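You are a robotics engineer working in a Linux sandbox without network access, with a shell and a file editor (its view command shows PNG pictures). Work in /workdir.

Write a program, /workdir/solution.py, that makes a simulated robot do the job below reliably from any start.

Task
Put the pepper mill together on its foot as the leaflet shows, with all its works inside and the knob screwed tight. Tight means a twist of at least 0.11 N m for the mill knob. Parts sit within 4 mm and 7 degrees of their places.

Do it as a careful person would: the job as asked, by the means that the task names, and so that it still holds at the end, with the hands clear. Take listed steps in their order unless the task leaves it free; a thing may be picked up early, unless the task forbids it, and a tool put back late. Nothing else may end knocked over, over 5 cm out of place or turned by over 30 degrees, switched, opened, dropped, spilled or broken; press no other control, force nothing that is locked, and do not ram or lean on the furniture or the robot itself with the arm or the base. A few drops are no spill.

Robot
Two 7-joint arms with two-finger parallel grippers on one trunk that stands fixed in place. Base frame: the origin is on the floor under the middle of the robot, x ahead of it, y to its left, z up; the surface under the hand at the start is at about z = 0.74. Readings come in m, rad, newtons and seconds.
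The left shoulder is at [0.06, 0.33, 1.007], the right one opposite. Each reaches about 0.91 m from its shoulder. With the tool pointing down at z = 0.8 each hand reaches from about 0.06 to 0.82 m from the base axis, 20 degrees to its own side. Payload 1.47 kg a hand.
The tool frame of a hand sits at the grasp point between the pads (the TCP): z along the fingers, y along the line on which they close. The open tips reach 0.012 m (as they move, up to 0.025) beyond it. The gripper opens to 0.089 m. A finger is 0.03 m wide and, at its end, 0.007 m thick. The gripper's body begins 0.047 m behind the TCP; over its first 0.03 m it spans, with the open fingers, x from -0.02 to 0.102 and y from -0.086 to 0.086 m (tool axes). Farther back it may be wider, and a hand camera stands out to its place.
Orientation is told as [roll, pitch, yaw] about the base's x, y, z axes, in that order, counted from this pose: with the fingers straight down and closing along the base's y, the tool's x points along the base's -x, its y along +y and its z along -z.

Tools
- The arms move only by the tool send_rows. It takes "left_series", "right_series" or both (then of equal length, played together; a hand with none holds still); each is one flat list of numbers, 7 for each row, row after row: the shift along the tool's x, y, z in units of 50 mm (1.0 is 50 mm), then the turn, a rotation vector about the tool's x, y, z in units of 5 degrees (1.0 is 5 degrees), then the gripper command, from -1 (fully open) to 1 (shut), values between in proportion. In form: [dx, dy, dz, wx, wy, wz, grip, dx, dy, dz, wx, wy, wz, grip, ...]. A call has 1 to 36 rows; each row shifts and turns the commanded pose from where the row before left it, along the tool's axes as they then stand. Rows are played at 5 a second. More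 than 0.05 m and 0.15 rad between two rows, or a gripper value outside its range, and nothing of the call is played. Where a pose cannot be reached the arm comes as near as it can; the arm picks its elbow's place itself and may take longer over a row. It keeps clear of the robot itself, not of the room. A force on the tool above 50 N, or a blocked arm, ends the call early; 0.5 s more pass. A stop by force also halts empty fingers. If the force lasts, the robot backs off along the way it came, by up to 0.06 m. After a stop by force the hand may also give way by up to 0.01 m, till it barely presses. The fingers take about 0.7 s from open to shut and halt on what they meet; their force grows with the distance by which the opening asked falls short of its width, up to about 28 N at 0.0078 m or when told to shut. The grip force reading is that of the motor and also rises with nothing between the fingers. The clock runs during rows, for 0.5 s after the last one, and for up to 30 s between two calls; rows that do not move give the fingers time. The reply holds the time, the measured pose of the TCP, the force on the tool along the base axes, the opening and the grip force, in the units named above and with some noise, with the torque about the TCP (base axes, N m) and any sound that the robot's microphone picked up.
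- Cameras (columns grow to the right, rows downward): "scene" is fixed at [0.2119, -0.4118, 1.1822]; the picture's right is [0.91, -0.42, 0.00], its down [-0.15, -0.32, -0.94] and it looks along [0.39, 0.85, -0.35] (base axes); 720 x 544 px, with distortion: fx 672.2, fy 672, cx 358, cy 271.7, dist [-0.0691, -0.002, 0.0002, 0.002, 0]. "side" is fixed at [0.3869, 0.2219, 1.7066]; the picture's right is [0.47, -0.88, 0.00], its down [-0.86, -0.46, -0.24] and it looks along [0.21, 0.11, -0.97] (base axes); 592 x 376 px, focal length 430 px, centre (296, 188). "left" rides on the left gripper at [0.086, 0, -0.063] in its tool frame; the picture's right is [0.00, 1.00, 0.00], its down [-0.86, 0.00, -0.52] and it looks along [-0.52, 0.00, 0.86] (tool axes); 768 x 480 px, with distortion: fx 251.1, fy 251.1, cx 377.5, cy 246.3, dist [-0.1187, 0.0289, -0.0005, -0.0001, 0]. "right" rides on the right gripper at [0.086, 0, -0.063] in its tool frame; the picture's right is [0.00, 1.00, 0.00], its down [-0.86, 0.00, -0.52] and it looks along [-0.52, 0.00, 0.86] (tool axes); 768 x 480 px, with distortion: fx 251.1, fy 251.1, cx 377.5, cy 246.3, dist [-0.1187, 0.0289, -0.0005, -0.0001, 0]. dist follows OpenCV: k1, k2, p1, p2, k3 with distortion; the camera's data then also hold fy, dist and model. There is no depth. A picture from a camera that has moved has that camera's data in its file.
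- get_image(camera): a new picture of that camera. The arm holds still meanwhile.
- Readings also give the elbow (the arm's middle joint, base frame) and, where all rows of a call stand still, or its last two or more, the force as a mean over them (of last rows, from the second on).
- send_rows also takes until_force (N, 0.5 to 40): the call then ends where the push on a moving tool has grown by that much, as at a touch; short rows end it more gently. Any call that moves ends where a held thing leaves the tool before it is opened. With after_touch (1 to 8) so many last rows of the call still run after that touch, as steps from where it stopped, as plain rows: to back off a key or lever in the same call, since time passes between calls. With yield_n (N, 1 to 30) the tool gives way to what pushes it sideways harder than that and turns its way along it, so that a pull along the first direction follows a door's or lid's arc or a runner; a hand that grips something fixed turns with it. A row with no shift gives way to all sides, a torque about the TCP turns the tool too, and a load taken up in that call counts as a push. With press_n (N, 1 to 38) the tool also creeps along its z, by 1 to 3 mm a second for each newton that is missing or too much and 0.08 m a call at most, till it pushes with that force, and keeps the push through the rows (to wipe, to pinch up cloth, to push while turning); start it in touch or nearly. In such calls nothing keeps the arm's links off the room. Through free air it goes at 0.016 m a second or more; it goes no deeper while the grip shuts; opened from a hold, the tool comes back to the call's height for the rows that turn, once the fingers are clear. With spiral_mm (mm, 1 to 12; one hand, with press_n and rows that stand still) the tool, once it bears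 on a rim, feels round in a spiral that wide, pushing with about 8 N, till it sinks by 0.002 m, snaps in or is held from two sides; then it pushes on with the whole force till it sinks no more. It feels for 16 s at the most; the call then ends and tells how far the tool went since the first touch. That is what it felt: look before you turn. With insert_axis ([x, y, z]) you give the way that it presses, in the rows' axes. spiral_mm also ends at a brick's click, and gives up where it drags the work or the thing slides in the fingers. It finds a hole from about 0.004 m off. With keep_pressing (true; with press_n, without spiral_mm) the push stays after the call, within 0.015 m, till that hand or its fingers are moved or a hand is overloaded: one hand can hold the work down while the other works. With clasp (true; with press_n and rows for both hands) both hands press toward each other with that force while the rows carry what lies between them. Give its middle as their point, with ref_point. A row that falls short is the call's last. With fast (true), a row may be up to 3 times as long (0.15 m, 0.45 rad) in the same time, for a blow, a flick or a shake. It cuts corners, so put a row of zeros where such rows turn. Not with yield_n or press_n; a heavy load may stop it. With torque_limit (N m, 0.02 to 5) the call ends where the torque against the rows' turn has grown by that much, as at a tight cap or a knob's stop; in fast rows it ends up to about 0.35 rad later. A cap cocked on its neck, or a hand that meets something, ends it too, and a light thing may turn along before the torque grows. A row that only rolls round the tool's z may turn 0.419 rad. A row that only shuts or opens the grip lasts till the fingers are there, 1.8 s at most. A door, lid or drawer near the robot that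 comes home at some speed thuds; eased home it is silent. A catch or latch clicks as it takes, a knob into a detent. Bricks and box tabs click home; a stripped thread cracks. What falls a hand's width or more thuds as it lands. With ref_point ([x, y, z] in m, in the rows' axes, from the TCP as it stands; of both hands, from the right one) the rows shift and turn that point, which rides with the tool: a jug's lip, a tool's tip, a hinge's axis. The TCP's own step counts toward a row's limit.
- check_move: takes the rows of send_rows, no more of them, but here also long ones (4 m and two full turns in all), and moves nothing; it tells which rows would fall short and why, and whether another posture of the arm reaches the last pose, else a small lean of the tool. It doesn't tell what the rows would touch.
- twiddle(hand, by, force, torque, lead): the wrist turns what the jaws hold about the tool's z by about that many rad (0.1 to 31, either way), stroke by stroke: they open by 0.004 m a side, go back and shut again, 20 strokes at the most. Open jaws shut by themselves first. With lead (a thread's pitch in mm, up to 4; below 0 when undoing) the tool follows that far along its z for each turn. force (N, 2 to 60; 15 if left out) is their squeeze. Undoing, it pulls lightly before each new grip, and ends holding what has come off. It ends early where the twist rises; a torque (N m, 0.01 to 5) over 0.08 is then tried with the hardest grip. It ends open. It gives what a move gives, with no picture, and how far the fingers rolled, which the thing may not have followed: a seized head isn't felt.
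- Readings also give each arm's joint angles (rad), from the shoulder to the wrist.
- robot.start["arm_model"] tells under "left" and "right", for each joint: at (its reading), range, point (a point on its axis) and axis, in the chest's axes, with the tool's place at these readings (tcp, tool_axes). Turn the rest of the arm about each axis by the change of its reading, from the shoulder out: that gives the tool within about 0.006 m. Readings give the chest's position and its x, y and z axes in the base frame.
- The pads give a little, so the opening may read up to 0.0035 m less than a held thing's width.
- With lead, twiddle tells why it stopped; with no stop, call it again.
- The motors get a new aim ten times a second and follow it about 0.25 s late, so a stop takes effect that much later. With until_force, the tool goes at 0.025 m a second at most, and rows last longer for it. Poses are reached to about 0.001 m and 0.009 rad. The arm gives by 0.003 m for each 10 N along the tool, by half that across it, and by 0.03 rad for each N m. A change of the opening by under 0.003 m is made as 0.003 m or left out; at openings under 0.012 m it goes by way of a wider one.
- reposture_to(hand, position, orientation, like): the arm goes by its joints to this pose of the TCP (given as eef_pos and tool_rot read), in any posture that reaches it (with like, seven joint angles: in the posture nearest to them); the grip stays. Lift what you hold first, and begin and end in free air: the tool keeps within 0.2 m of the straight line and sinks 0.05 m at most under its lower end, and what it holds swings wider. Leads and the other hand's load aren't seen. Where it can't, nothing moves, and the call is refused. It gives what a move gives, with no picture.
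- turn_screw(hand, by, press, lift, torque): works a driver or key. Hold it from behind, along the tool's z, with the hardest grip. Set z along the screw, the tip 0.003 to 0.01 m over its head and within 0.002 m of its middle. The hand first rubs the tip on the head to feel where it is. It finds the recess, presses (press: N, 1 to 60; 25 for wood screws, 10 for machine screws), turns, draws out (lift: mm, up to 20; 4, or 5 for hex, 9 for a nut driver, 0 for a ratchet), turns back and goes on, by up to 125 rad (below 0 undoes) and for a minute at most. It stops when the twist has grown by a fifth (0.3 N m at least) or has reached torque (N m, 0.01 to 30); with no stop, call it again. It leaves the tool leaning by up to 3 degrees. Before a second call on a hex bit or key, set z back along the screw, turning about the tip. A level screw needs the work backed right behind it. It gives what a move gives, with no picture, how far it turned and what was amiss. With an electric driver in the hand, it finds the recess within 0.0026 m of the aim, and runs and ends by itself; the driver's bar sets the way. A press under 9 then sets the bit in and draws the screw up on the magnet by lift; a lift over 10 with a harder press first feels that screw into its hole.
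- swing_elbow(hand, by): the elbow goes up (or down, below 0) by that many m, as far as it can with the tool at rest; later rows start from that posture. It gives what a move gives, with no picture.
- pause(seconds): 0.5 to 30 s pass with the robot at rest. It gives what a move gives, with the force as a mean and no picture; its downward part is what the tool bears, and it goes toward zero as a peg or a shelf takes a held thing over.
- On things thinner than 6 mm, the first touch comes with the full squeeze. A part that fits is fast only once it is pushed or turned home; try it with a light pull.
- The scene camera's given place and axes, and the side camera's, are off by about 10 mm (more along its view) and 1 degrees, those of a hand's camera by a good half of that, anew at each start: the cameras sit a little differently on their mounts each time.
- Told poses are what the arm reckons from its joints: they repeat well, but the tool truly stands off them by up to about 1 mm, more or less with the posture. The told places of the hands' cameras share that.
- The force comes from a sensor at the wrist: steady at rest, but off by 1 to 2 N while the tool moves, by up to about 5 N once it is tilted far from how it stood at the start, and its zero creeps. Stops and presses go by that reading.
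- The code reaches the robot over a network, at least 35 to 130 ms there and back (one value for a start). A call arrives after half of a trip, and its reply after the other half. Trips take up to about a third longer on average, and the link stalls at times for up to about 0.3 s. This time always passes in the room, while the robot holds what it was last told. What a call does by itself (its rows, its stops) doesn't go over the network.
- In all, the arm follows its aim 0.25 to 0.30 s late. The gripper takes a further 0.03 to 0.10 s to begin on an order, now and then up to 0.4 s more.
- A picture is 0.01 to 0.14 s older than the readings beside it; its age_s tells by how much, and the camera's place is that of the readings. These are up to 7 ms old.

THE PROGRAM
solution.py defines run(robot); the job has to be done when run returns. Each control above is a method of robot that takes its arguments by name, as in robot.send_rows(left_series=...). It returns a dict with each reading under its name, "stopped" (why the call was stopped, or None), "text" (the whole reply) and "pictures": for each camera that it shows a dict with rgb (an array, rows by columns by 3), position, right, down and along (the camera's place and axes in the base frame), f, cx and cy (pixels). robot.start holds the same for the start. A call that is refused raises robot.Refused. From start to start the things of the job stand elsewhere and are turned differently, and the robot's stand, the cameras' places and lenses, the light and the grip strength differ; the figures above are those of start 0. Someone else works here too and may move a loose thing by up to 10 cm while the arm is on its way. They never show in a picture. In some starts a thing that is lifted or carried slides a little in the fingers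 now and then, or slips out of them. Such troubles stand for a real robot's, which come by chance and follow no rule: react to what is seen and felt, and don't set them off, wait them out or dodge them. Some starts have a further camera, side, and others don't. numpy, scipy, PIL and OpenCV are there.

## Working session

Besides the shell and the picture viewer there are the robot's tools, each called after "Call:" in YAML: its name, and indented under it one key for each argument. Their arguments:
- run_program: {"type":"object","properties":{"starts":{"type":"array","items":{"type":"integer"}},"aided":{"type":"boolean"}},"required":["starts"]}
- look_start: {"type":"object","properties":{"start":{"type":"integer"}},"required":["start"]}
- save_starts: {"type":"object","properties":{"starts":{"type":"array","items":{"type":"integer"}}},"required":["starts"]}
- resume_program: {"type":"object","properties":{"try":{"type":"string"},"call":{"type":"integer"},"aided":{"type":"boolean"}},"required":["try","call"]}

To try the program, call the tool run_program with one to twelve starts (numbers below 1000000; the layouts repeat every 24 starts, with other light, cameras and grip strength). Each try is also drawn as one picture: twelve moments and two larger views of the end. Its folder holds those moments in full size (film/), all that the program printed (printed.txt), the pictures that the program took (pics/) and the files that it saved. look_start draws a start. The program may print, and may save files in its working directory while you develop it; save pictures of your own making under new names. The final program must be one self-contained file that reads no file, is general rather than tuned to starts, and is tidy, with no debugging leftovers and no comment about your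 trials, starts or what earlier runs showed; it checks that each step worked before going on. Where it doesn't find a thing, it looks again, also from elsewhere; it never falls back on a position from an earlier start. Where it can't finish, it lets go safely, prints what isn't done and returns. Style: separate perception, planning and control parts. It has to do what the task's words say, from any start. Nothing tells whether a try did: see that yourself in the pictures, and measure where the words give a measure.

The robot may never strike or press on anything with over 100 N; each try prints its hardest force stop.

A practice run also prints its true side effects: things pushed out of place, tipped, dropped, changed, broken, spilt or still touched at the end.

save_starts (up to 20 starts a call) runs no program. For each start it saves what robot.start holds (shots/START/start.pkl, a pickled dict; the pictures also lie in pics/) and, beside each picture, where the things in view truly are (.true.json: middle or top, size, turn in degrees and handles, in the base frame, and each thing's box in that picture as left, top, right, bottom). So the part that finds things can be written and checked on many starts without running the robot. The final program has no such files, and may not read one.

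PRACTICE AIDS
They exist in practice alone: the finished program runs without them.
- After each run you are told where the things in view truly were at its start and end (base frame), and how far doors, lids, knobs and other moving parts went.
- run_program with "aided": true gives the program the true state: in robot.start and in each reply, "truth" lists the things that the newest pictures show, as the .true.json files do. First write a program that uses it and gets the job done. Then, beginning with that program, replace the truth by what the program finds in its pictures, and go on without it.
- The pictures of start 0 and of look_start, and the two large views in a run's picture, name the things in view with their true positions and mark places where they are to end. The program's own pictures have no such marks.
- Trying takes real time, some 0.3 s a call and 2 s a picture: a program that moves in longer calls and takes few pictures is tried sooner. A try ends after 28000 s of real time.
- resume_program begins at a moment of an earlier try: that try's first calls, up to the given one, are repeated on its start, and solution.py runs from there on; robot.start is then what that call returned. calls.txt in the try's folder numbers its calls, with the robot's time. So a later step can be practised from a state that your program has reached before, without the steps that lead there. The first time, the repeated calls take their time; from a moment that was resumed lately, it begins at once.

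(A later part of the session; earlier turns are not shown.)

```bash
cd /workdir && cat dev/src/15_scene* dev/src/20_planning*
```

```text
class Scene:
    """Where the parts are believed to be. The body under FOOT is the mill as far as it is built."""

    def __init__(self):
        self.setting, self.fitted, self.bodies = Setting(), [], {}

    @property
    def foot_base(self):
        return self.bodies[FOOT].base

    @property
    def next_part(self):
        return next((part for part in PARTS[1:] if part not in self.fitted), None)

    def others(self, *parts):
        return [body for part, body in self.bodies.items() if part not in parts]

    def figure(self, part):
        """What to look for: a mill that has parts on it is of no one colour."""
        return replace(FOOT, shape=mill_shape(self.fitted), colour=None) if part is FOOT and self.fitted else part

    def add_to_mill(self, part):
        self.fitted.append(part)
        self.bodies.pop(part, None)
        self.bodies[FOOT] = on_mill(mill_shape(self.fitted), self.foot_base)

    def on_shaft(self, part):
        return part is not FOOT and np.hypot(*(self.bodies[part].middle - self.foot_base)[:2]) < FOOT.shape.radius

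    def over_seat(self, part, body):
        return body.base[2] - self.foot_base[2] - part.seat

    def find_all(self, views, held=None, suspect=None):
        """Finds anew all loose parts and the mill, and tells whether it is sure of them all.

        The suspect, and any part that does not clearly stand, is also looked for as if it had fallen.
        """
        wanted = {self.figure(part): part for part in PARTS if part not in (*self.fitted, held)}
        if not self.setting.known:
            calibrate(views, self.setting)
        if not self.setting.known:
            return False
        places = heaps(views)
        found = {wanted[figure]: pair for figure, pair in find_standing(views, list(wanted), places).items()}
        doubted = [part for part in wanted.values()
                   if part is suspect or part not in found or found[part][1] < CLEAR_LIKENESS]
        for part in doubted:
            others = [body for other, (body, _) in found.items() if other not in doubted]
            choices = [found[part]] if part in found else []
            for point, _ in places:
                if all(np.hypot(*(point - body.middle)[:2]) > body.shape.radius for body in others):
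                    choices += [(body, likeness - 0.03) for body, likeness in find_fallen(views, part, point, others)]
            if part is self.next_part and FOOT in found:
                choices.append(find_on_shaft(nearest_views(views, found[FOOT][0].middle), part, found[FOOT][0]))
            best = max(choices, key=lambda pair: pair[1], default=(None, 0))
            if best[1] > LEAST_LIKENESS:
                found[part] = best
        self.bodies = {part: body for part, (body, _) in found.items()}
        part = self.next_part
        if FOOT in found and part in found and self.on_shaft(part) and found[part][1] > FAIR_LIKENESS:
            if self.over_seat(part, self.bodies[part]) < part.slack:
                self.add_to_mill(part)
        return all(part in found and found[part][1] > FAIR_LIKENESS for part in wanted.values())

    def locate(self, part, view, hiding=()):
        """Measures a part again, near to where it should be.

        Its height is measured too, because the arm tells its own a little differently in each posture.
        """
        others, body = [*self.others(part), *hiding], self.bodies[part]
        moves = slides(4 * MM) + slides(2 * MM, UP) + swings(10 * DEG, UP) * body.lying
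        if not self.on_shaft(part):
            body, _ = align([view], resting(body.shape, body.middle, self.setting.bench, body.axis), slides(12 * MM), others)
        body, support = align([view], body, moves, others)
        misfit = colour_misfit(self.figure(part), colour_of([view], body, others)[0])
        if support < 0.31 or misfit > (12 if self.on_shaft(part) else 5):
            raise Trouble(f'the {part.name} is not where it was')
        self.bodies[part] = body
        return body

    def pick_up(self, part, view):
        """Takes a part that the jaws have just shut on off the bench, and returns its body in the tool's frame."""
        body, across = self.bodies.pop(part), view.tool[:, 1]
        body = body.shifted(across * ((view.tcp - body.middle) @ across))
        return align([view], body, slides(2 * MM, across))[0].in_tool(view.tcp, view.tool)

    def locate_held(self, view, load):
        """A held body in the tool's frame, corrected if it has slid down between the fingers."""
        body = load.carried(view.tcp, view.tool)
        (kept, likeness), (slid, better) = (align([view], body, slides(reach, UP), self.others()) for reach in (MM, 8 * MM))
        return (slid if better > likeness + 0.05 else kept).in_tool(view.tcp, view.tool)

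    def confirm_seat(self, part, view):
        """Counts a part that was let go of on the shaft as fitted, unless it is seen over its seat."""
        mill = self.locate(FOOT, view, [on_mill(part.shape, self.foot_base, part.seat)])
        body, likeness = find_on_shaft([view], part, mill)
        if likeness > FAIR_LIKENESS and self.over_seat(part, body) > part.slack + 1.5 * MM:
            raise Trouble(f'the {part.name} is not on its seat')
        self.add_to_mill(part)

    def confirm_knob(self, view):
        """Checks that the mill still stands and that its knob has gone down."""
        body, _ = find_on_shaft([view], KNOB, on_mill(mill_shape(STACK), self.locate(FOOT, view).base))
        if self.over_seat(KNOB, body) > 5 * MM:
            raise Trouble('the knob is not down on the spacer')

# ======================================================================================
# Planning
# ======================================================================================

LEAST_CLEARANCE = 4 * MM
JAW_ROOM = 16 * MM
ANY_LEAN = (0, SLANT, 20 * DEG, -20 * DEG, -40 * DEG)
RIGHTING_LEANS = np.array([-62, -50, -35, -20, 0, 15, 28, 40]) * DEG
FIRST_TURN = 280 * DEG
# Where to try a part that does not slide on at once, from where it was aimed.
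PROBES = np.vstack([np.zeros(3), 2.2 * MM * heading(np.arange(6) * 60 * DEG)])
# Spheres that cover the forearm: how far back from the wrist, how far to the side, and the radius.
FOREARM = ((0.27, 0, 0.068), (0.21, 0, 0.066), (0.15, 0, 0.058), (0.10, 0.025, 0.058), (0.05, 0.04, 0.058),
           (0, 0.04, 0.058))


class Kinematics:
    """Foresees an arm's joints along paths, many at a time."""

    def __init__(self, start, side):
        model, chest = start['arm_model'][side], np.array(start['chest axes']).T
        self.rest, self.limits = np.array(model['at']), np.array(model['range'])
        self.points = np.array(model['point']) @ chest.T + start['chest position']
        self.directions = unit(np.array(model['axis']) @ chest.T)
        self.tcp = chest @ model['tcp'] + start['chest position']
        self.tool = Rotation.from_matrix(chest @ np.array(model['tool_axes']).T).as_matrix()
        self.crosses = np.cross(np.eye(3), self.directions[:, None])
        self.shoulder = self.points[0]

    def chain(self, joints):
        """A point on each joint's axis and its direction, the TCP and the tool's axes."""
        spin, shift = np.tile(np.eye(3), (len(joints), 1, 1)), np.zeros((len(joints), 3))
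        points, directions = np.empty((2, len(joints), 7, 3))
        for index, cross in enumerate(self.crosses):
            points[:, index], directions[:, index] = spin @ self.points[index] + shift, spin @ self.directions[index]
            angle = (joints[:, index] - self.rest[index])[:, None, None]
            spin = spin @ (np.eye(3) + np.sin(angle) * cross + (1 - np.cos(angle)) * (cross @ cross))
            shift = points[:, index] - spin @ self.points[index]
        return points, directions, spin @ self.tcp + shift, spin @ self.tool

    def towards(self, joints, poses):
        """The least change of the joints that brings the tool to poses nearby, and how far it misses them."""
        wanted = tool_axes(poses)
        for _ in range(3):
            points, directions, tcp, axes = self.chain(joints)
            error = np.c_[poses[:, :3] - tcp, 0.15 * np.cross(axes, wanted, axis=1).sum(2)]
            slopes = np.concatenate([np.cross(directions, tcp[:, None] - points), 0.3 * directions], 2)
            pull = np.linalg.solve(slopes.transpose(0, 2, 1) @ slopes + 2e-4 * np.eye(6), error[..., None])
            joints = np.clip(joints + (slopes @ pull)[..., 0], *self.limits.T)
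        return joints, np.linalg.norm(error, axis=1)

    def follow(self, joints, paths):
        """For each pose of each path: the joints, how far they are from any limit, and spheres that cover the arm."""
        joints, track, misses = np.broadcast_to(joints, (len(paths), 7)), [], []
        for poses in paths.transpose(1, 0, 2):
            joints, miss = self.towards(joints, poses)
            track.append(joints)
            misses.append(miss)
        track, misses = np.stack(track, 1), np.stack(misses, 1)
        to_limit = np.minimum(track - self.limits[:, 0], self.limits[:, 1] - track).min(2) - 0.05
        ease = np.min([to_limit, track[..., 3] - 0.55, np.abs(track[..., 5]) - 0.25, 1 - misses / 0.002], 0)
        points, directions, _, _ = self.chain(track.reshape(-1, 7))
        elbow, wrist, forearm, across = points[:, 3], points[:, 5], directions[:, 4], directions[:, 5]
        forearm = forearm * np.sign((forearm * (wrist - elbow)).sum(1, keepdims=True))
        covers = [(elbow, 0.08), (wrist, 0.058), (points[:, 6], 0.05), ((wrist + points[:, 6]) / 2, 0.055)]
        covers += [(wrist - back * forearm - side * across, radius) for back, side, radius in FOREARM]
        spheres = np.stack([np.c_[centre, np.full(len(centre), radius)] for centre, radius in covers], 1)
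        return track, ease, spheres.reshape(*paths.shape[:2], -1, 4)

    def within_reach(self, poses):
        """Poses drawn level towards the shoulder where the wrist would be too far from it."""
        wrist = poses[:, :3] - 0.247 * tool_axes(poses)[:, :, 2] - self.shoulder
        far, most = np.hypot(*wrist[:, :2].T), np.sqrt(np.maximum(0.7 ** 2 - wrist[:, 2] ** 2, 0))
        return poses - np.c_[wrist[:, :2] * np.maximum(1 - most / far, 0)[:, None], np.zeros((len(poses), 3))]

    def bearing(self, point):
        return np.arctan2(*(point - self.shoulder)[1::-1])

    def yaws(self, point):
        """The yaws that the wrist allows over a point."""
        return self.bearing(point) - np.arange(5, 360, 10) * DEG


def hand_spheres(gap, held=None):
    """Spheres (x, y, z, radius) in the tool's frame that cover the hand, and those of its fingers and load."""
    hand = [(0, y, -70, 24) for y in (-28, 0, 28)] + [(0, y, z, 38) for y in (-14, 14) for z in (-110, -140)]
    hand += [(0, 0, -180, 46), (0, 0, -220, 46), (-36, 0, -99, 26), (50, 0, -110, 9), (68, 0, -99, 9)]
    hand += [(92, y, -81, 18) for y in (-8, 8)]
    inner, tip, fingers = gap / 2 / MM, fingertip(gap) / MM, []
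    for side in (-1, 1):
        hand += [(0, side * (inner + 22), -62, 20), (0, side * (inner + 10), -38, 17)]
        fingers += [(x, side * (inner + 3.5), tip - 4, 4.5) for x in (-11, -4, 4, 11)]
        fingers += [(x, side * (inner + 6), tip - z, 7) for x in (-9, 0, 9) for z in (15, 27, 39)]
    fingers = np.array(fingers) * MM
    if held:
        points = held.shape.surface[0][::12] @ held.axes.T + held.base
        fingers = np.vstack([fingers, np.c_[points, np.full(len(points), 3 * MM)]])
    return np.array(hand) * MM, fingers


def carried(spheres, poses):
    centres = spheres[:, :3] @ np.swapaxes(tool_axes(poses), -1, -2) + poses[..., None, :3]
    return np.concatenate([centres, np.broadcast_to(spheres[:, 3:], (*centres.shape[:-1], 1))], -1)


def posts(body):
    """Upright cylinders (radius, height), standing on the bench, that cover a body."""
    if not body.upright:
        return [(body.spread, 2 * (body.middle[2] - body.lowest))]
    corners = body.shape.start
    return [corners[(corners[:, 0] > low) & (corners[:, 0] <= high)].max(0)
            for low, high in ((0, 4 * MM), (4 * MM, 18 * MM), (18 * MM, 1))
            if ((corners[:, 0] > low) & (corners[:, 0] <= high)).any()]


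class Room:
    """The distance to the nearest thing on the bench, for every place over it."""

    def __init__(self, bench, top, heights):
        self.bench, self.top = bench, top
        self.cells, self.levels = bench_grid(CELL), np.arange(0, 0.45, CELL)
        self.fixed = ndimage.distance_transform_edt(self.levels >= heights[..., None]).astype(np.float32) * CELL
        self.before_edge = np.maximum(ndimage.distance_transform_edt(~top & (heights == 0)) - 0.5, 0) * CELL

    def field(self, bodies):
        distance = self.fixed.copy()
        for body in bodies:
            level = np.linalg.norm((self.cells - body.middle)[..., :2], axis=2)
            near = level < 0.16
            for radius, height in posts(body):
                distance[near] = np.minimum(distance[near], np.hypot(np.maximum(level[near] - radius, 0)[:, None],
                                                                     np.maximum(self.levels - height, 0)))
        return distance

    def gaps(self, field, spheres):
        index = (spheres[..., :3] - self.cells[0, 0] - self.bench * UP) / CELL
        return ndimage.map_coordinates(field, np.moveaxis(index, -1, 0), order=1, mode='nearest') - spheres[..., 3]

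    def clearance(self, field, spheres, fingers=None):
        """The least gap to any thing; all but the fingers also keep off the bench itself."""
        index = np.moveaxis(spheres[..., :2] - self.cells[0, 0, :2], -1, 0) / CELL
        before_edge = ndimage.map_coordinates(self.before_edge, index, order=1, mode='nearest')
        to_bench = np.hypot(before_edge, np.maximum(spheres[..., 2] - self.bench, 0)) - spheres[..., 3]
        least = np.minimum(self.gaps(field, spheres), to_bench + np.clip(to_bench, 0, 0.01)).min(-1)
        return least if fingers is None else np.minimum(least, self.gaps(field, fingers).min(-1))

    def spots(self, bodies, to_things, to_edge):
        """Places on the bench at least so far from all things and from its edge, and how much room each has."""
        space = self.field(bodies)[..., 0]
        free = (space >= to_things) & (ndimage.distance_transform_edt(self.top) * CELL >= to_edge)
        free[:, 1::2] = False
        return self.cells[free] + self.bench * UP, space[free]


def dense(waypoints, step=0.02):
    """Poses along straight lines, close enough together to be played as rows."""
    poses = [waypoints[0][None]]
    for start, goal in zip(waypoints, waypoints[1:]):
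        way = goal - start
        count = int(np.ceil(max(np.linalg.norm(way[:3]), 0.2 * np.hypot(*way[3:])) / step - 1e-9))
        poses.append(np.linspace(start, goal, max(count, 1) + 1)[1:])
    return np.vstack(poses)


def padded(paths):
    length = max(map(len, paths))
    return np.array([np.vstack([path, np.tile(path[-1], (length - len(path), 1))]) for path in paths])


@dataclass
class Goal:
    """Poses to pass at the end of a route, close to the work, and what it costs to choose them."""
    poses: list
    cost: float = 0.0
    detail: object = None


@dataclass
class Plan:
    goal: Goal
    route: np.ndarray
    cost: float


class Planner:
    """Chooses among goals, and finds a way there on which arm, hand and load touch nothing."""

    def __init__(self, kinematics, room):
        self.kinematics, self.room = kinematics, room

    def routes(self, start, end):
        yield dense([start, end])
        for height in self.room.bench + np.array([0.07, 0.13, 0.24]):
            up, over = (np.r_[pose[:2], max(pose[2], height), pose[3:]] for pose in (start, end))
            route = dense([start, up, over, end])
            route = np.vstack([route[:1], self.kinematics.within_reach(route[1:-1]), route[-1:]])
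            yield route if np.abs(np.diff(route, axis=0)).max(initial=0) < 0.1 else dense(route)

    def open_goals(self, goals, field, hand, fingers):
        """The goals at which the hand alone is clear and not far out of reach."""
        if not goals:
            return []
        poses = padded([dense(goal.poses) for goal in goals])
        clearance = self.room.clearance(field, carried(hand, poses), carried(fingers, poses)).min(1)
        flat = poses.reshape(-1, 5)
        excess = np.abs(self.kinematics.within_reach(flat) - flat).reshape(len(goals), -1).max(1)
        return [goal for goal, free in zip(goals, (clearance > LEAST_CLEARANCE) & (excess < 0.03)) if free]

    def plan(self, pose, joints, goals, bodies, work, gap, held=None):
        """The best plan from a pose and its joint angles, or None.

        The route keeps clear of the bodies and of the work; the goal's own poses only of the bodies.
        """
        near_field, far_field = self.room.field(bodies), self.room.field([*bodies, *work])
        hand, fingers = hand_spheres(gap, held)
        options = [(goal, route) for goal in self.open_goals(goals, near_field, hand, fingers)
                   for route in self.routes(pose, goal.poses[0])]
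        plans = []
        for first in range(0, len(options), 200):
            goals, routes = zip(*options[first:first + 200])
            approach, close = padded(routes), padded([dense(goal.poses) for goal in goals])
            paths, split = np.concatenate([approach, close], 1), approach.shape[1]
            track, ease, arm = self.kinematics.follow(joints, paths)
            spheres, tips = np.concatenate([arm, carried(hand, paths)], 2), carried(fingers, paths)
            on_way = self.room.clearance(far_field, spheres[:, :split], tips[:, :split])
            at_work = self.room.clearance(near_field, spheres[:, split:], tips[:, split:]).min(1)
            leaving = np.maximum(1 - np.arange(paths.shape[1]) / 4, 0)
            on_way = (on_way + np.maximum(0.02 - on_way[:, :1], 0) * leaving[:split]).min(1)
            ease = (ease + np.maximum(0.1 - ease[:, :1], 0) * leaving).min(1)
            elbow_low = np.maximum(self.kinematics.shoulder[2] + 0.15 - arm[:, -1, 0, 2], 0)
            costs = (np.maximum(1 - on_way / 0.03, 0) ** 2 * 4 + np.maximum(1 - at_work / 0.025, 0) ** 2 * 4
                     + np.maximum(1 - ease / 0.3, 0) ** 2 * 3 + elbow_low * 5)
            for index in np.flatnonzero((np.minimum(on_way, at_work) > LEAST_CLEARANCE) & (ease > 0)):
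                cost = costs[index] + goals[index].cost + 0.01 * len(routes[index])
                plans.append(Plan(goals[index], routes[index][1:], cost))
        return min(plans, key=lambda plan: plan.cost, default=None)


def viewing_goals(kinematics, body):
    """For each of four sides of a body, poses from which the camera sees it from close by."""
    top = np.r_[body.middle[:2], 2 * body.middle[2] - body.lowest]
    return [[Goal([np.r_[top + rise * UP, lean, yaw]], abs(index - 4) / 4 + 12 * rise + abs(lean))
             for (index, yaw), rise, lean in itertools.product(enumerate(yaws), (0.05, 0.09, 0.17), (0, SLANT, -SLANT))]
            for yaws in np.split(kinematics.yaws(top), 4)]


def grasp_pose(part, body, lean, yaw):
    """The pose at which the fingers' lowest edge stands on the part's axis, or just under it if the part lies."""
    inward = FINGER_HALF_WIDTH / 2 if part is FOOT else FINGER_HALF_WIDTH
    point = body.base + part.grip_height * body.axis
    if not body.upright:
        point = body.base + 0.6 * part.shape.height * body.axis
        point[2] = max(point[2] - 8 * MM, body.lowest + 1.5 * MM)
    if body.lying:
        yaw += wrapped(2 * (np.arctan2(body.axis[1], body.axis[0]) - yaw)) / 2
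    return pose_placing(np.array([np.sign(lean) * inward, 0, fingertip(part.grip_width)]), point, lean, yaw)


def grasp_goal(part, body, lean, yaw, cost):
    grasp = grasp_pose(part, body, lean, yaw)
    top = 2 * body.middle[2] - body.lowest
    return Goal([shifted(grasp, up=top + 0.045 - max(body.base[2] + part.grip_height * body.upright, body.lowest)), grasp],
                cost, body)


def grasp_goals(kinematics, part, body, leans):
    """Grasps of an upright part, the first leans preferred."""
    return [grasp_goal(part, body, lean, yaw, 0.4 * rank)
            for (rank, lean), yaw in itertools.product(enumerate(leans), kinematics.yaws(body.middle))]


def righting_goals(kinematics, part, body):
    """Grasps of a fallen part, the better the more of its tilt the hand can then take out by leaning."""
    goals, yaws = [], kinematics.yaws(body.middle)
    if body.lying:
        yaws = yaws[0] - (yaws[0] - np.arctan2(body.axis[1], body.axis[0]) + np.array([0, np.pi])) % (2 * np.pi)
    for sign, lean, yaw in itertools.product((1, -1) if part.reversible else (1,), RIGHTING_LEANS, yaws):
        either = Body(body.shape, body.middle, sign * body.axis)
        needed = upright_lean(either.in_tool(np.zeros(3), tool_axes(grasp_pose(part, either, lean, yaw))))
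        left = abs(needed - np.clip(needed, min(RIGHTING_LEANS), max(RIGHTING_LEANS)))
        goals.append(grasp_goal(part, either, lean, yaw, left / (8 * DEG)))
    return goals


def upright_lean(held):
    return np.arctan2(-held.axis[0], -held.axis[2])


def upright_pose(held, base, yaw):
    """The pose at which a held body stands upright with its underside at a place."""
    return pose_placing(held.base, base, upright_lean(held), yaw)


def threading_goals(kinematics, part, held, foot_base):
    goals = []
    for yaw in kinematics.yaws(foot_base):
        over = upright_pose(held, foot_base + (SHAFT_TOP + 0.025) * UP, yaw)
        seated = upright_pose(held, foot_base + part.seat * UP, yaw)
        goals.append(Goal([shifted(over, back=0.025 * np.sin(over[3])), over, seated, withdrawn(seated)]))
    return goals


def withdrawn(pose):
    """Where the open hand goes from a part that it has set on the shaft."""
    return shifted(pose, up=0.07) if abs(pose[3]) < 15 * DEG else shifted(pose, up=0.02, back=0.06)


def setting_down_goals(kinematics, held, gap, spots):
    """Poses at which a held body, as upright as may be, or else the fingers touch the bench at one of the spots."""
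    goals, needed = [], upright_lean(held)
    corners = np.array([(x, 0, fingertip(gap + JAW_ROOM) + MM) for x in (-FINGER_HALF_WIDTH, FINGER_HALF_WIDTH)])
    leans = {float(np.clip(needed, low * DEG, high * DEG)) for low, high in ((-62, 46), (-52, 39))}
    for (rank, spot), lean in itertools.product(enumerate(spots), leans):
        for yaw in kinematics.yaws(spot)[1::3]:
            pose = pose_placing(held.middle, spot, lean, yaw)
            axes = tool_axes(pose)
            lowest = min(held.carried(pose[:3], axes).lowest, pose[2] + (corners @ axes[2]).min())
            pose = shifted(pose, up=spot[2] - lowest)
            goals.append(Goal([shifted(pose, up=0.03), pose, shifted(pose, up=0.06)],
                              0.05 * rank + abs(needed - lean) / (8 * DEG), spot))
    return goals


def holding_goals(kinematics, foot_base):
    """Poses in which the other hand takes the foot from the side, its body over the bench, its camera off the head."""
    goals = []
    for yaw in kinematics.bearing(foot_base) - np.pi + np.arange(25, 86, 6) * DEG:
        hold = shifted(np.r_[foot_base, -68 * DEG, yaw], up=29 * MM, back=-13 * MM)
        goals.append(Goal([shifted(hold, back=-0.08, up=0.04), shifted(hold, back=-0.05, up=0.01), hold]))
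    return goals


def mill_site(worker, holder, pose, joints, foot, loose):
    """Where the mill should stand so that both hands reach it and it is in the way of no grasp."""
    room = worker.room
    sites = np.vstack([foot.base, room.spots(loose.values(), 0.05, 0.052)[0]])
    from_worker, from_holder = (np.hypot(*(sites - arm.kinematics.shoulder)[:, :2].T) for arm in (worker, holder))
    cost = 0.5 * (np.arange(len(sites)) > 0) + np.linalg.norm(sites - foot.base, axis=1)
    cost[(np.abs(from_worker - 0.53) > 0.11) | (np.abs(from_holder - 0.65) > 0.12)] = np.inf
    hand, _ = hand_spheres(WIDEST_GAP)
    for index in np.flatnonzero(cost < np.inf):
        holds = np.array([goal.poses[-1] for goal in holding_goals(holder.kinematics, sites[index])])
        ways = np.clip(room.clearance(room.fixed, carried(hand, holds)) / 0.012, 0, 1).sum()
        cost[index] += 8 / ways ** 2 if ways > 2 else np.inf
    left = list(loose)
    for part in loose:
        left.remove(part)
        field, (hand, fingers) = room.field(loose[other] for other in left), hand_spheres(part.grip_width + JAW_ROOM)
        goals = worker.open_goals(grasp_goals(worker.kinematics, part, loose[part], {*part.leans, SLANT}), field, hand, fingers)
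        if not goals:
            continue
        paths = padded([np.vstack([worker.kinematics.within_reach(dense([pose, goal.poses[0]])), goal.poses])
                        for goal in goals])
        _, ease, arm = worker.kinematics.follow(joints, paths)
        spheres = np.concatenate([arm[:, -1], carried(hand, paths[:, -1])], 1)
        spheres = spheres[(ease[:, -1] > 0.05) & (room.clearance(field, spheres) > LEAST_CLEARANCE)]
        level = np.linalg.norm(spheres[None, :, :, :2] - sites[:, None, None, :2], axis=3) - FOOT.shape.radius
        gaps = np.hypot(np.maximum(level, 0), np.maximum(spheres[..., 2] - room.bench - SHAFT_TOP, 0)) - spheres[..., 3]
        cost += 4 / (1 + np.clip(gaps.min(2) / 0.03, 0, 1).sum(1)) ** 2
    order = np.argsort(cost)
    return sites[order[cost[order] < np.inf][:6]]


def knob_goals(kinematics, part, held, foot_base):
    """Like threading, at the yaws from which the wrist has room for the knob's first turn."""
    goals = []
    for yaw in kinematics.yaws(foot_base)[:5]:
        over, on = (upright_pose(held, foot_base + (SHAFT_TOP + rise) * UP, yaw) for rise in (0.025, 0))
        goals.append(Goal([over, on, upright_pose(held, foot_base + SHAFT_TOP * UP, yaw - FIRST_TURN)]))
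    return goals


def tightening_goals(kinematics, foot_base):
    """Grasps of the knob that has just been started, at the yaws that leave the wrist room both ways."""
    knob = on_mill(KNOB.shape, foot_base, SHAFT_TOP - 1.5 * MM)
    return grasp_goals(kinematics, KNOB, knob, KNOB.leans)[10:26]


def resting_places(planner, part, bodies, old):
    """Roomy places, away from an old one, from which a part can be taken the way it is needed."""
    spots, space = planner.room.spots(bodies, part.shape.radius + 0.025, part.shape.radius + 0.03)
    reach, way = (np.hypot(*(spots - point)[:, :2].T) for point in (planner.kinematics.shoulder, old.middle))
    score = np.minimum(space, 0.09) - np.maximum(np.abs(reach - 0.54) - 0.08, 0) - 0.1 * way - (way < 0.08)
    field, (hand, fingers), chosen = planner.room.field(bodies), hand_spheres(part.grip_width + JAW_ROOM), []
    for spot in spots[np.argsort(-score)[:400]]:
        if len(chosen) < 5 and all(np.linalg.norm(spot - other) > 0.03 for other in chosen):
            goals = grasp_goals(planner.kinematics, part, Body(part.shape, spot + part.shape.height / 2 * UP), part.leans)
            if len(planner.open_goals(goals, field, hand, fingers)) >= 6:
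                chosen.append(spot)
    return chosen
```

```bash
cd /workdir && cat dev/src/30_control* dev/src/40_job*
```

```text
# ======================================================================================
# Control
# ======================================================================================

class Arm:
    """One arm with its gripper and its camera.

    Its places are counted as its camera counts them, so that it meets what it has seen. Rows go on
    from the pose last commanded, the aim, which the measured pose follows to within a millimetre.
    """

    def __init__(self, robot, side):
        self.robot, self.side = robot, side
        self.pose, self.offset = np.zeros(5), np.zeros(3)
        self.read(robot.start, trust=1)
        self.command = 1 - 2 * min(self.gap, WIDEST_GAP) / WIDEST_GAP

    def read(self, reply, trust=0.0):
        """Takes in a reply's readings, and draws the aim towards the measured pose by the given share."""
        def reading(name):
            return np.array(reply[f'{self.side}_{name}'], float)

        self.joints, self.gap = reading('joint angles'), float(reading('finger_gap'))
        self.force = reading('mean force' if f'{self.side}_mean force' in reply else 'contact_force')
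        self.torque = reading('wrist_torque')
        self.axes = Rotation.from_euler('xyz', reading('tool_rot')).as_matrix() @ TOOL_DOWN
        yaw = np.arctan2(-self.axes[0, 1], self.axes[1, 1])
        lean = np.arctan2(self.axes[:, 2] @ heading(yaw), -self.axes[2, 2])
        self.pose = np.r_[reading('eef_pos') + self.offset, lean, self.pose[4] + wrapped(yaw - self.pose[4])]
        if trust == 1:
            self.aim, self.aim_axes = self.pose.copy(), self.axes
        else:
            self.aim = self.aim + trust * (self.pose - self.aim)
            self.aim_axes = turn(trust * Rotation.from_matrix(self.axes @ self.aim_axes.T).as_rotvec()) @ self.aim_axes

    def play(self, poses, **options):
        """One call with a row for each pose; returns why it stopped early, if it did."""
        poses = np.vstack([self.aim, poses, poses[-1], poses[-1]])
        axes = np.concatenate([self.aim_axes[None], tool_axes(poses[1:])])
        steps = np.einsum('nji,nj->ni', axes[:-1], np.diff(poses[:, :3], axis=0))
        turns = Rotation.from_matrix(axes[:-1].transpose(0, 2, 1) @ axes[1:]).as_rotvec()
        rows = np.c_[steps / 0.05, turns / (5 * DEG), np.full(len(steps), self.command)]
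        reply = self.robot.send_rows(**{f'{self.side}_series': rows.ravel().tolist()}, **options)
        stop = reply['stopped'] or ('out of reach' if 'out of reach' in reply['text'] else None)
        self.pose[4] = (poses[0, 4] + poses[-1, 4]) / 2
        self.aim, self.aim_axes = poses[-1], axes[-1]
        self.read(reply, trust=1 if stop or 'press_n' in options else 0.25)
        if stop and 'left the tool' in stop:
            raise Trouble(f'what the {self.side} hand held has slipped out of it')
        if stop and np.ptp(poses[:, [0, 1, 3, 4]], axis=0).max() < 2 * MM:
            self.aim, self.aim_axes = np.r_[poses[-1, :2], self.pose[2], poses[-1, 3:]], axes[-1]
        return stop

    def follow(self, poses, **options):
        for first in range(0, len(poses), 34):
            stop = self.play(poses[first:first + 34], **options)
            if stop:
                return stop
        return None

    def travel(self, poses):
        """Follows poses through free air."""
        stop = self.follow(poses)
        if stop:
            raise Trouble(f'the {self.side} hand did not get where it should: {stop}')

    def move(self, *waypoints, step=0.02):
        self.travel(dense([self.aim, *waypoints], step)[1:])

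    def feel(self, goal, force, step):
        """Goes straight towards a pose until it meets something; tells whether it did."""
        stop = self.follow(dense([self.aim, goal], step)[1:], until_force=force)
        if stop and 'as much as was asked' not in stop:
            raise Trouble(f'the {self.side} hand was stopped: {stop}')
        return bool(stop)

    def press(self, poses):
        """Follows poses while pressing lightly downwards."""
        self.play(poses, press_n=2.5, insert_axis=(-UP @ self.aim_axes).tolist())

    def stir(self):
        """Rubs what the hand holds in a small spiral on what it bears on, so that it drops in where it fits."""
        share = np.sqrt(np.arange(1, 32) / 31)
        spiral = np.vstack([share[:, None] * heading(5 * np.pi * share), [(-0.6, 0, 0), (-0.3, 0, 0), (0, 0, 0)]])
        self.press([shifted(self.aim, 3.2 * MM * point) for point in spiral])

    def open_to(self, gap):
        self.command = float(np.clip(1 - 2 * gap / WIDEST_GAP, -1, 1))
        self.read(self.robot.send_rows(**{f'{self.side}_series': [0.0] * 6 + [self.command]}))

    def holds(self, width):
        return self.command == 1 and 0.8 * width - MM < self.gap < width + 3 * MM

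    def reposture(self, pose, joints):
        """Goes to a pose in the posture nearest to the given joint angles."""
        orientation = Rotation.from_matrix(tool_axes(pose) @ TOOL_DOWN).as_euler('xyz')
        try:
            reply = self.robot.reposture_to(hand=self.side, position=(pose[:3] - self.offset).tolist(),
                                            orientation=orientation.tolist(), like=list(joints))
        except self.robot.Refused:
            return self.move(pose)
        self.pose[4] = pose[4]
        self.read(reply, trust=1)
        if reply['stopped']:
            raise Trouble(f'the {self.side} arm did not change its posture: {reply["stopped"]}')

    def twiddle(self, angle, torque):
        """Screws on what is between the jaws, stroke by stroke; returns whether it met the torque, and how far it went."""
        reply = self.robot.twiddle(hand=self.side, by=angle, lead=THREAD_PITCH / MM, force=15, torque=torque)
        self.pose[4] += reply[f'{self.side}_joint angles'][6] - self.joints[6]
        self.read(reply, trust=1)
        self.command = 1 - 2 * self.gap / WIDEST_GAP
        return 'torque asked for' in (reply['stopped'] or ''), abs(reply['fingers rolled'])

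    def look(self, setting):
        picture = self.robot.get_image(camera=self.side)['pictures'][self.side]
        change = np.r_[picture['position'] - self.axes @ CAMERA_PLACE - self.pose[:3], 0, 0]
        self.offset, self.pose, self.aim = self.offset + change[:3], self.pose + change, self.aim + change
        return View(picture, setting, self.pose[:3].copy(), self.axes, self.gap)


# ======================================================================================
# The job
# ======================================================================================

HAND_HOME = np.array([0.45, 0.45, 1.06, 0, -30 * DEG]), (-0.3, -0.25, 0, 2.05, 0, 1.35, 2.3)
HELPER_HOME = np.array([0.36, -0.56, 1.05, 0, -75 * DEG]), (-0.65, -0.35, 0, 2.15, 0, 1.35, -2.5)
SURVEY = np.array([(0.64, 0.48, 1, 0, -30), (0.62, 0.42, 1, 25, -90), (0.63, 0.05, 1, 0, -70),
                   (0.62, 0.05, 1, -20, -160), (0.63, 0.28, 1, -20, -180), (0.61, 0.50, 1, -20, -200),
                   (0.62, 0.18, 1, 15, -270)]) * [1, 1, 1, DEG, DEG]
SURVEYS = (SURVEY, SURVEY[::-1] + [0.05, 0.1, 0, 0, 15 * DEG], SURVEY + [-0.06, -0.1, 0, 0, -20 * DEG])
TRIES_PER_PART = 7


class Job:
    def __init__(self, robot):
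        self.hand, self.helper = Arm(robot, 'left'), Arm(robot, 'right')
        self.kinematics, self.helper_kinematics = (Kinematics(robot.start, side) for side in ('left', 'right'))
        self.scene, self.room = Scene(), None
        self.part, self.load = None, None  # what the hand holds, and its body in the tool's frame
        self.handled = None  # the part that the hand has last been at
        self.helper_way = []  # how the right hand has come to the foot

    # ---- Looking and getting about ----

    def look(self):
        return self.hand.look(self.scene.setting)

    def held(self):
        return self.load.carried(self.hand.pose[:3], self.hand.axes)

    def plan(self, goals, work=(), gap=None, without=()):
        return Planner(self.kinematics, self.room).plan(
            self.hand.aim, self.hand.joints, goals, self.scene.others(*work, *without),
            [self.scene.bodies[part] for part in work], gap or self.hand.gap, self.load)

    def lift(self):
        """Raises the hand a little; at the mill, until it and its load are off the shaft."""
        hand, way = self.hand, 0.03
        lowest = self.held().lowest if self.part else hand.pose[2] - 0.03
        if FOOT in self.scene.bodies and np.hypot(*(hand.pose[:2] - self.scene.foot_base[:2])) < 0.04:
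            way = max(way, self.scene.foot_base[2] + SHAFT_TOP + 0.015 - lowest)
        hand.move(shifted(hand.aim, up=way), step=0.01)

    def fly(self, pose):
        """Goes to a pose over everything on the bench, or as near to it as the arm reaches."""
        hand = self.hand
        if self.part:
            pose = shifted(pose, up=max(np.linalg.norm(self.load.base) + self.load.shape.radius - 0.06, 0))
        corners = [np.r_[hand.aim[:2], pose[2], hand.aim[3:]]] * bool(hand.aim[2] < pose[2] - 0.03)
        hand.move(*self.kinematics.within_reach(dense([hand.aim, *corners, pose], step=0.025)[1:]), step=0.03)

    def look_around(self, pose):
        self.fly(pose)
        view = self.look()
        if self.part:
            view.disregard(self.held())
        return view

    def look_closely(self, part):
        views = []
        for goals in viewing_goals(self.kinematics, self.scene.bodies[part])[::-1]:
            plan = self.plan(goals)
            if plan:
                self.hand.travel(plan.route)
                views.append(self.look())
        return views

    def survey(self):
        """Finds all parts and what else stands on the bench.

        It looks from more places while a part is in doubt, and from close by at one that may have fallen.
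        """
        scene, views = self.scene, []
        for poses in SURVEYS:
            views += [self.look_around(pose) for pose in poses]
            if scene.find_all(views, self.part, self.handled):
                break
        if FOOT not in (*scene.bodies, self.part):
            raise Trouble('the foot is not to be found')
        self.room = Room(scene.setting.bench, *bench_relief(views, scene.others()))
        doubted = [part for part, body in scene.bodies.items() if part is self.handled or not body.upright]
        if doubted and not self.part:
            scene.find_all(views + [view for part in doubted for view in self.look_closely(part)], None, self.handled)

    def start_afresh(self):
        """Brings both hands from wherever they are to their places over the bench."""
        hand = self.hand
        if hand.command == 1:
            hand.open_to(0)
            if not (self.part and hand.holds(self.part.grip_width)):
                self.let_go()
        self.release_foot()
        if hand.pose[2] < SURVEY[0, 2]:
            self.lift()
            self.fly(np.r_[hand.aim[:2], HAND_HOME[0][2], hand.aim[3:]])
        self.helper.reposture(*HELPER_HOME)
        hand.reposture(*HAND_HOME)

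    # ---- Taking and setting down ----

    def grasp_plan(self, part, leans, without=()):
        body = self.scene.bodies[part]
        goals = (grasp_goals(self.kinematics, part, body, leans) if body.upright
                 else righting_goals(self.kinematics, part, body))
        return self.plan(goals, [part], part.grip_width + JAW_ROOM, without)

    def take(self, part, plan):
        hand, scene, (over, grasp) = self.hand, self.scene, plan.goal.poses
        self.handled, scene.bodies[part] = part, plan.goal.detail
        hand.open_to(part.grip_width + JAW_ROOM)
        hand.travel(plan.route)
        grasp = grasp_pose(part, scene.locate(part, self.look()), *grasp[3:])
        hand.move(np.r_[grasp[:2], over[2], grasp[3:]])
        if hand.feel(shifted(grasp, up=0.01), force=8, step=5 * MM):
            raise Trouble(f'the hand met something on its way down to the {part.name}')
        body = scene.locate(part, self.look())
        if hand.feel(grasp_pose(part, body, *grasp[3:]), force=8, step=3 * MM):
            hand.move(shifted(hand.aim, up=1.5 * MM))
        hand.open_to(0)
        if not hand.holds(part.grip_width):
            raise Trouble(f'what is between the fingers is not as wide as the {part.name}')
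        self.part, self.load = part, scene.pick_up(part, self.look())
        self.lift()

    def let_go(self):
        self.hand.open_to(self.hand.gap + JAW_ROOM)
        self.part, self.load = None, None

    def set_down(self, spots):
        hand, part = self.hand, self.part
        plan = self.plan(setting_down_goals(self.kinematics, self.load, hand.gap, spots))
        if not plan:
            raise Trouble(f'there is no place to put the {part.name} down')
        hand.travel(plan.route)
        _, down, away = plan.goal.poses
        if not hand.feel(shifted(down, up=8 * MM), force=4, step=5 * MM):
            hand.feel(shifted(down, up=-4 * MM), force=3, step=MM)
        self.scene.bodies[part] = resting(self.load.shape, plan.goal.detail, self.scene.setting.bench)
        self.let_go()
        hand.move(away)

    def set_aside(self, away_from):
        self.set_down(resting_places(Planner(self.kinematics, self.room), self.part, self.scene.others(), away_from))

    def fetch(self, part):
        """Takes a part the way it is needed, first standing it up or making room if that is not possible."""
        for _ in range(6):
            if part not in self.scene.bodies:
                raise Trouble(f'the {part.name} is not to be found')
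            plan = self.scene.bodies[part].upright and self.grasp_plan(part, part.leans)
            if plan:
                return self.take(part, plan)
            self.make_way(part)
        raise Trouble(f'the hand cannot get at the {part.name}')

    def make_way(self, part):
        """Stands a part somewhere else, or failing that one of its neighbours."""
        bodies, old = self.scene.bodies, self.scene.bodies[part]
        near = sorted((other for other in bodies if other not in (part, FOOT)),
                      key=lambda other: np.linalg.norm(bodies[other].middle - old.middle))[:4]
        blockers = (other for other in near if self.grasp_plan(part, ANY_LEAN, without=[other]))
        for mover in itertools.chain([part] * (part is not FOOT or not old.upright), blockers, near):
            plan = self.grasp_plan(mover, ANY_LEAN)
            if plan:
                self.take(mover, plan)
                self.set_aside(old)
                if not plan.goal.detail.upright:
                    self.survey()
                return
        raise Trouble(f'the hand cannot get at the {part.name}')

    def site_mill(self):
        """Stands the bare foot where both hands can work at it."""
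        planners = (Planner(kinematics, self.room) for kinematics in (self.kinematics, self.helper_kinematics))
        foot, loose = self.scene.bodies[FOOT], {part: self.scene.bodies[part] for part in PARTS[1:]
                                                if part in self.scene.bodies}
        sites = mill_site(*planners, self.hand.aim, self.hand.joints, foot, loose)
        if len(sites) and not (foot.upright and np.allclose(sites[0], foot.base)):
            self.fetch(FOOT)
            self.set_down(sites)

    # ---- Putting parts on the shaft ----

    def underside(self):
        return self.held().base[2] - self.scene.foot_base[2]

    def look_past_load(self):
        """Measures the mill, and how the held part sits in the fingers."""
        view = self.look()
        self.scene.locate(FOOT, view, [self.held()])
        self.load = self.scene.locate_held(view, self.load)

    def bring_over_shaft(self, goals):
        plan = self.plan(goals(self.kinematics, self.part, self.load, self.scene.foot_base), [FOOT])
        if not plan:
            raise Trouble(f'the {self.part.name} cannot be brought over the shaft')
        self.hand.travel(plan.route)
        self.look_past_load()
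        yaw = plan.goal.poses[0][4]
        self.hand.move(upright_pose(self.load, self.scene.foot_base + (SHAFT_TOP + 0.02) * UP, yaw))
        return yaw

    def sink(self, goal):
        """Lowers the held part until it bears on something, slowly wherever it may."""
        hand, top = self.hand, max([35 * MM] + [part.seat + part.shape.height for part in self.scene.fitted])
        for height, step in ((SHAFT_TOP - 14 * MM, 0.6 * MM), (top + 7 * MM, 3 * MM), (goal, 0.6 * MM)):
            way = self.underside() - max(height, goal)
            if way > MM and hand.feel(shifted(hand.aim, up=-way), force=2.5 if step < MM else 5, step=step):
                return

    def lower_to_seat(self, yaw):
        hand, part, height = self.hand, self.part, SHAFT_TOP + 7 * MM
        for offset in PROBES:
            hand.move(upright_pose(self.load, self.scene.foot_base + offset + height * UP, yaw), step=5 * MM)
            for _ in range(4):
                self.sink(part.seat - 6 * MM)
                height = self.underside()
                if height > part.seat + 3.5 * MM:
                    hand.stir()
                if not part.seat + 3.5 * MM < self.underside() < height - 2 * MM:
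                    break
            self.look_past_load()
            if np.hypot(*(self.held().base - self.scene.foot_base)[:2]) > 7 * MM:
                raise Trouble(f'the {part.name} is not on the shaft')
            if self.underside() < part.seat + part.slack:
                return
            height = self.underside() + 3 * MM
            hand.move(shifted(hand.aim, up=3 * MM))
        raise Trouble(f'the {part.name} does not go down to its seat')

    def start_knob(self, yaw):
        """Sets the knob on the shaft and gives it a first turn, until the mill's weight hangs on it."""
        hand = self.hand
        for offset in PROBES:
            hand.move(upright_pose(self.load, self.scene.foot_base + offset + (SHAFT_TOP + 7 * MM) * UP, yaw))
            unloaded = hand.force[2]
            hand.feel(shifted(hand.aim, up=-0.014), force=3, step=MM)
            base = self.load.carried(hand.aim[:3], hand.aim_axes).base
            turning = [upright_pose(self.load, base, angle) for angle in np.linspace(yaw, yaw - FIRST_TURN, 40)]
            for poses in (turning[1:18], turning[18:]):
                hand.press([np.r_[pose[:2], hand.aim[2], pose[3:]] for pose in poses])
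            hand.move(shifted(hand.aim, up=3 * MM), step=MM)
            if hand.force[2] < unloaded - 1.5:
                return hand.move(shifted(hand.aim, up=-2.5 * MM), step=MM)
            hand.move(shifted(hand.aim, up=4 * MM))
            self.look_past_load()
        raise Trouble('the knob does not take the thread')

    def fit(self, part):
        self.fetch(part)
        if part is KNOB:
            self.start_knob(self.bring_over_shaft(knob_goals))
        else:
            self.lower_to_seat(self.bring_over_shaft(threading_goals))
        self.let_go()
        self.hand.move(withdrawn(self.hand.aim))
        self.scene.confirm_seat(part, self.look())

    # ---- Tightening ----

    def hold_foot(self):
        helper, goals = self.helper, holding_goals(self.helper_kinematics, self.scene.foot_base)
        plan = Planner(self.helper_kinematics, self.room).plan(
            helper.aim, helper.joints, goals, self.scene.others(FOOT), [self.scene.bodies[FOOT]], WIDEST_GAP)
        if not plan:
            raise Trouble('the right hand cannot reach the foot')
        self.helper_way = [helper.aim, *plan.route, *dense(plan.goal.poses, step=0.01)[1:]]
        helper.open_to(WIDEST_GAP)
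        helper.travel(plan.route)
        for pose in plan.goal.poses[1:]:
            if helper.feel(pose, force=6, step=5 * MM):
                raise Trouble('the right hand met something on its way to the foot')
        helper.open_to(0)
        if not helper.holds(2 * FOOT.shape.radius):
            raise Trouble('the right hand has missed the foot')

    def release_foot(self):
        """Takes the right hand back the way it came."""
        helper, way, self.helper_way = self.helper, self.helper_way, []
        if way:
            helper.open_to(WIDEST_GAP)
            helper.move(*way[np.linalg.norm(np.array(way) - helper.aim, axis=1).argmin()::-1], step=0.03)

    def screw_home(self):
        """Turns the knob until it has withstood the aimed twist twice, the second time hardly turning."""
        was_tight = False
        for _ in range(7):
            tight, rolled = self.hand.twiddle(31, AIMED_TWIST)
            if tight and was_tight and rolled < 1.5:
                return
            was_tight = tight
        raise Trouble('the knob does not get tight')

    def tighten_knob(self):
        hand, scene, planned = self.hand, self.scene, self.scene.foot_base
        plan = self.plan(tightening_goals(self.kinematics, planned), [FOOT], KNOB.grip_width + JAW_ROOM)
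        if not plan:
            raise Trouble('the hand cannot get at the knob')
        hand.open_to(KNOB.grip_width + JAW_ROOM)
        hand.travel(plan.route)
        scene.locate(FOOT, self.look())
        self.hold_foot()
        scene.locate(FOOT, self.look())
        over, grasp = (shifted(pose, scene.foot_base - planned) for pose in plan.goal.poses)
        hand.move(over)
        if hand.feel(grasp, force=6, step=5 * MM):
            raise Trouble('the hand met something on its way down to the knob')
        self.screw_home()
        hand.open_to(KNOB.grip_width + JAW_ROOM)
        hand.move(withdrawn(hand.aim))
        self.release_foot()
        scene.confirm_knob(self.look())

    # ---- The whole ----

    def work(self):
        """Does all that is still to do, from whatever state the hands and the bench are in."""
        self.start_afresh()
        self.survey()
        if self.part:
            self.set_aside(self.held())
            self.survey()
        if not self.scene.fitted:
            self.site_mill()
        for part in PARTS[1 + len(self.scene.fitted):]:
            self.fit(part)
        self.tighten_knob()

    def give_up(self):
        """Lowers what the hand holds onto whatever is under it, and takes both hands away."""
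        hand = self.hand
        if self.part:
            hand.follow(dense([hand.aim, shifted(hand.aim, up=self.scene.setting.bench - self.held().lowest)], 5 * MM)[1:],
                        until_force=4)
            self.let_go()
        self.start_afresh()


def run(robot):
    job, tries = Job(robot), Counter()
    while tries[len(job.scene.fitted)] < TRIES_PER_PART:
        try:
            return job.work()
        except (Trouble, robot.Refused) as trouble:
            print(f'Setback: {trouble}.')
            tries[len(job.scene.fitted)] += 1
    with suppress(Trouble, robot.Refused):
        job.give_up()
    left = [f'the {part.name} is not fitted' for part in PARTS[1 + len(job.scene.fitted):]]
    print('Not done: ' + ', '.join([*left, 'the knob is not tight']) + '.')
```

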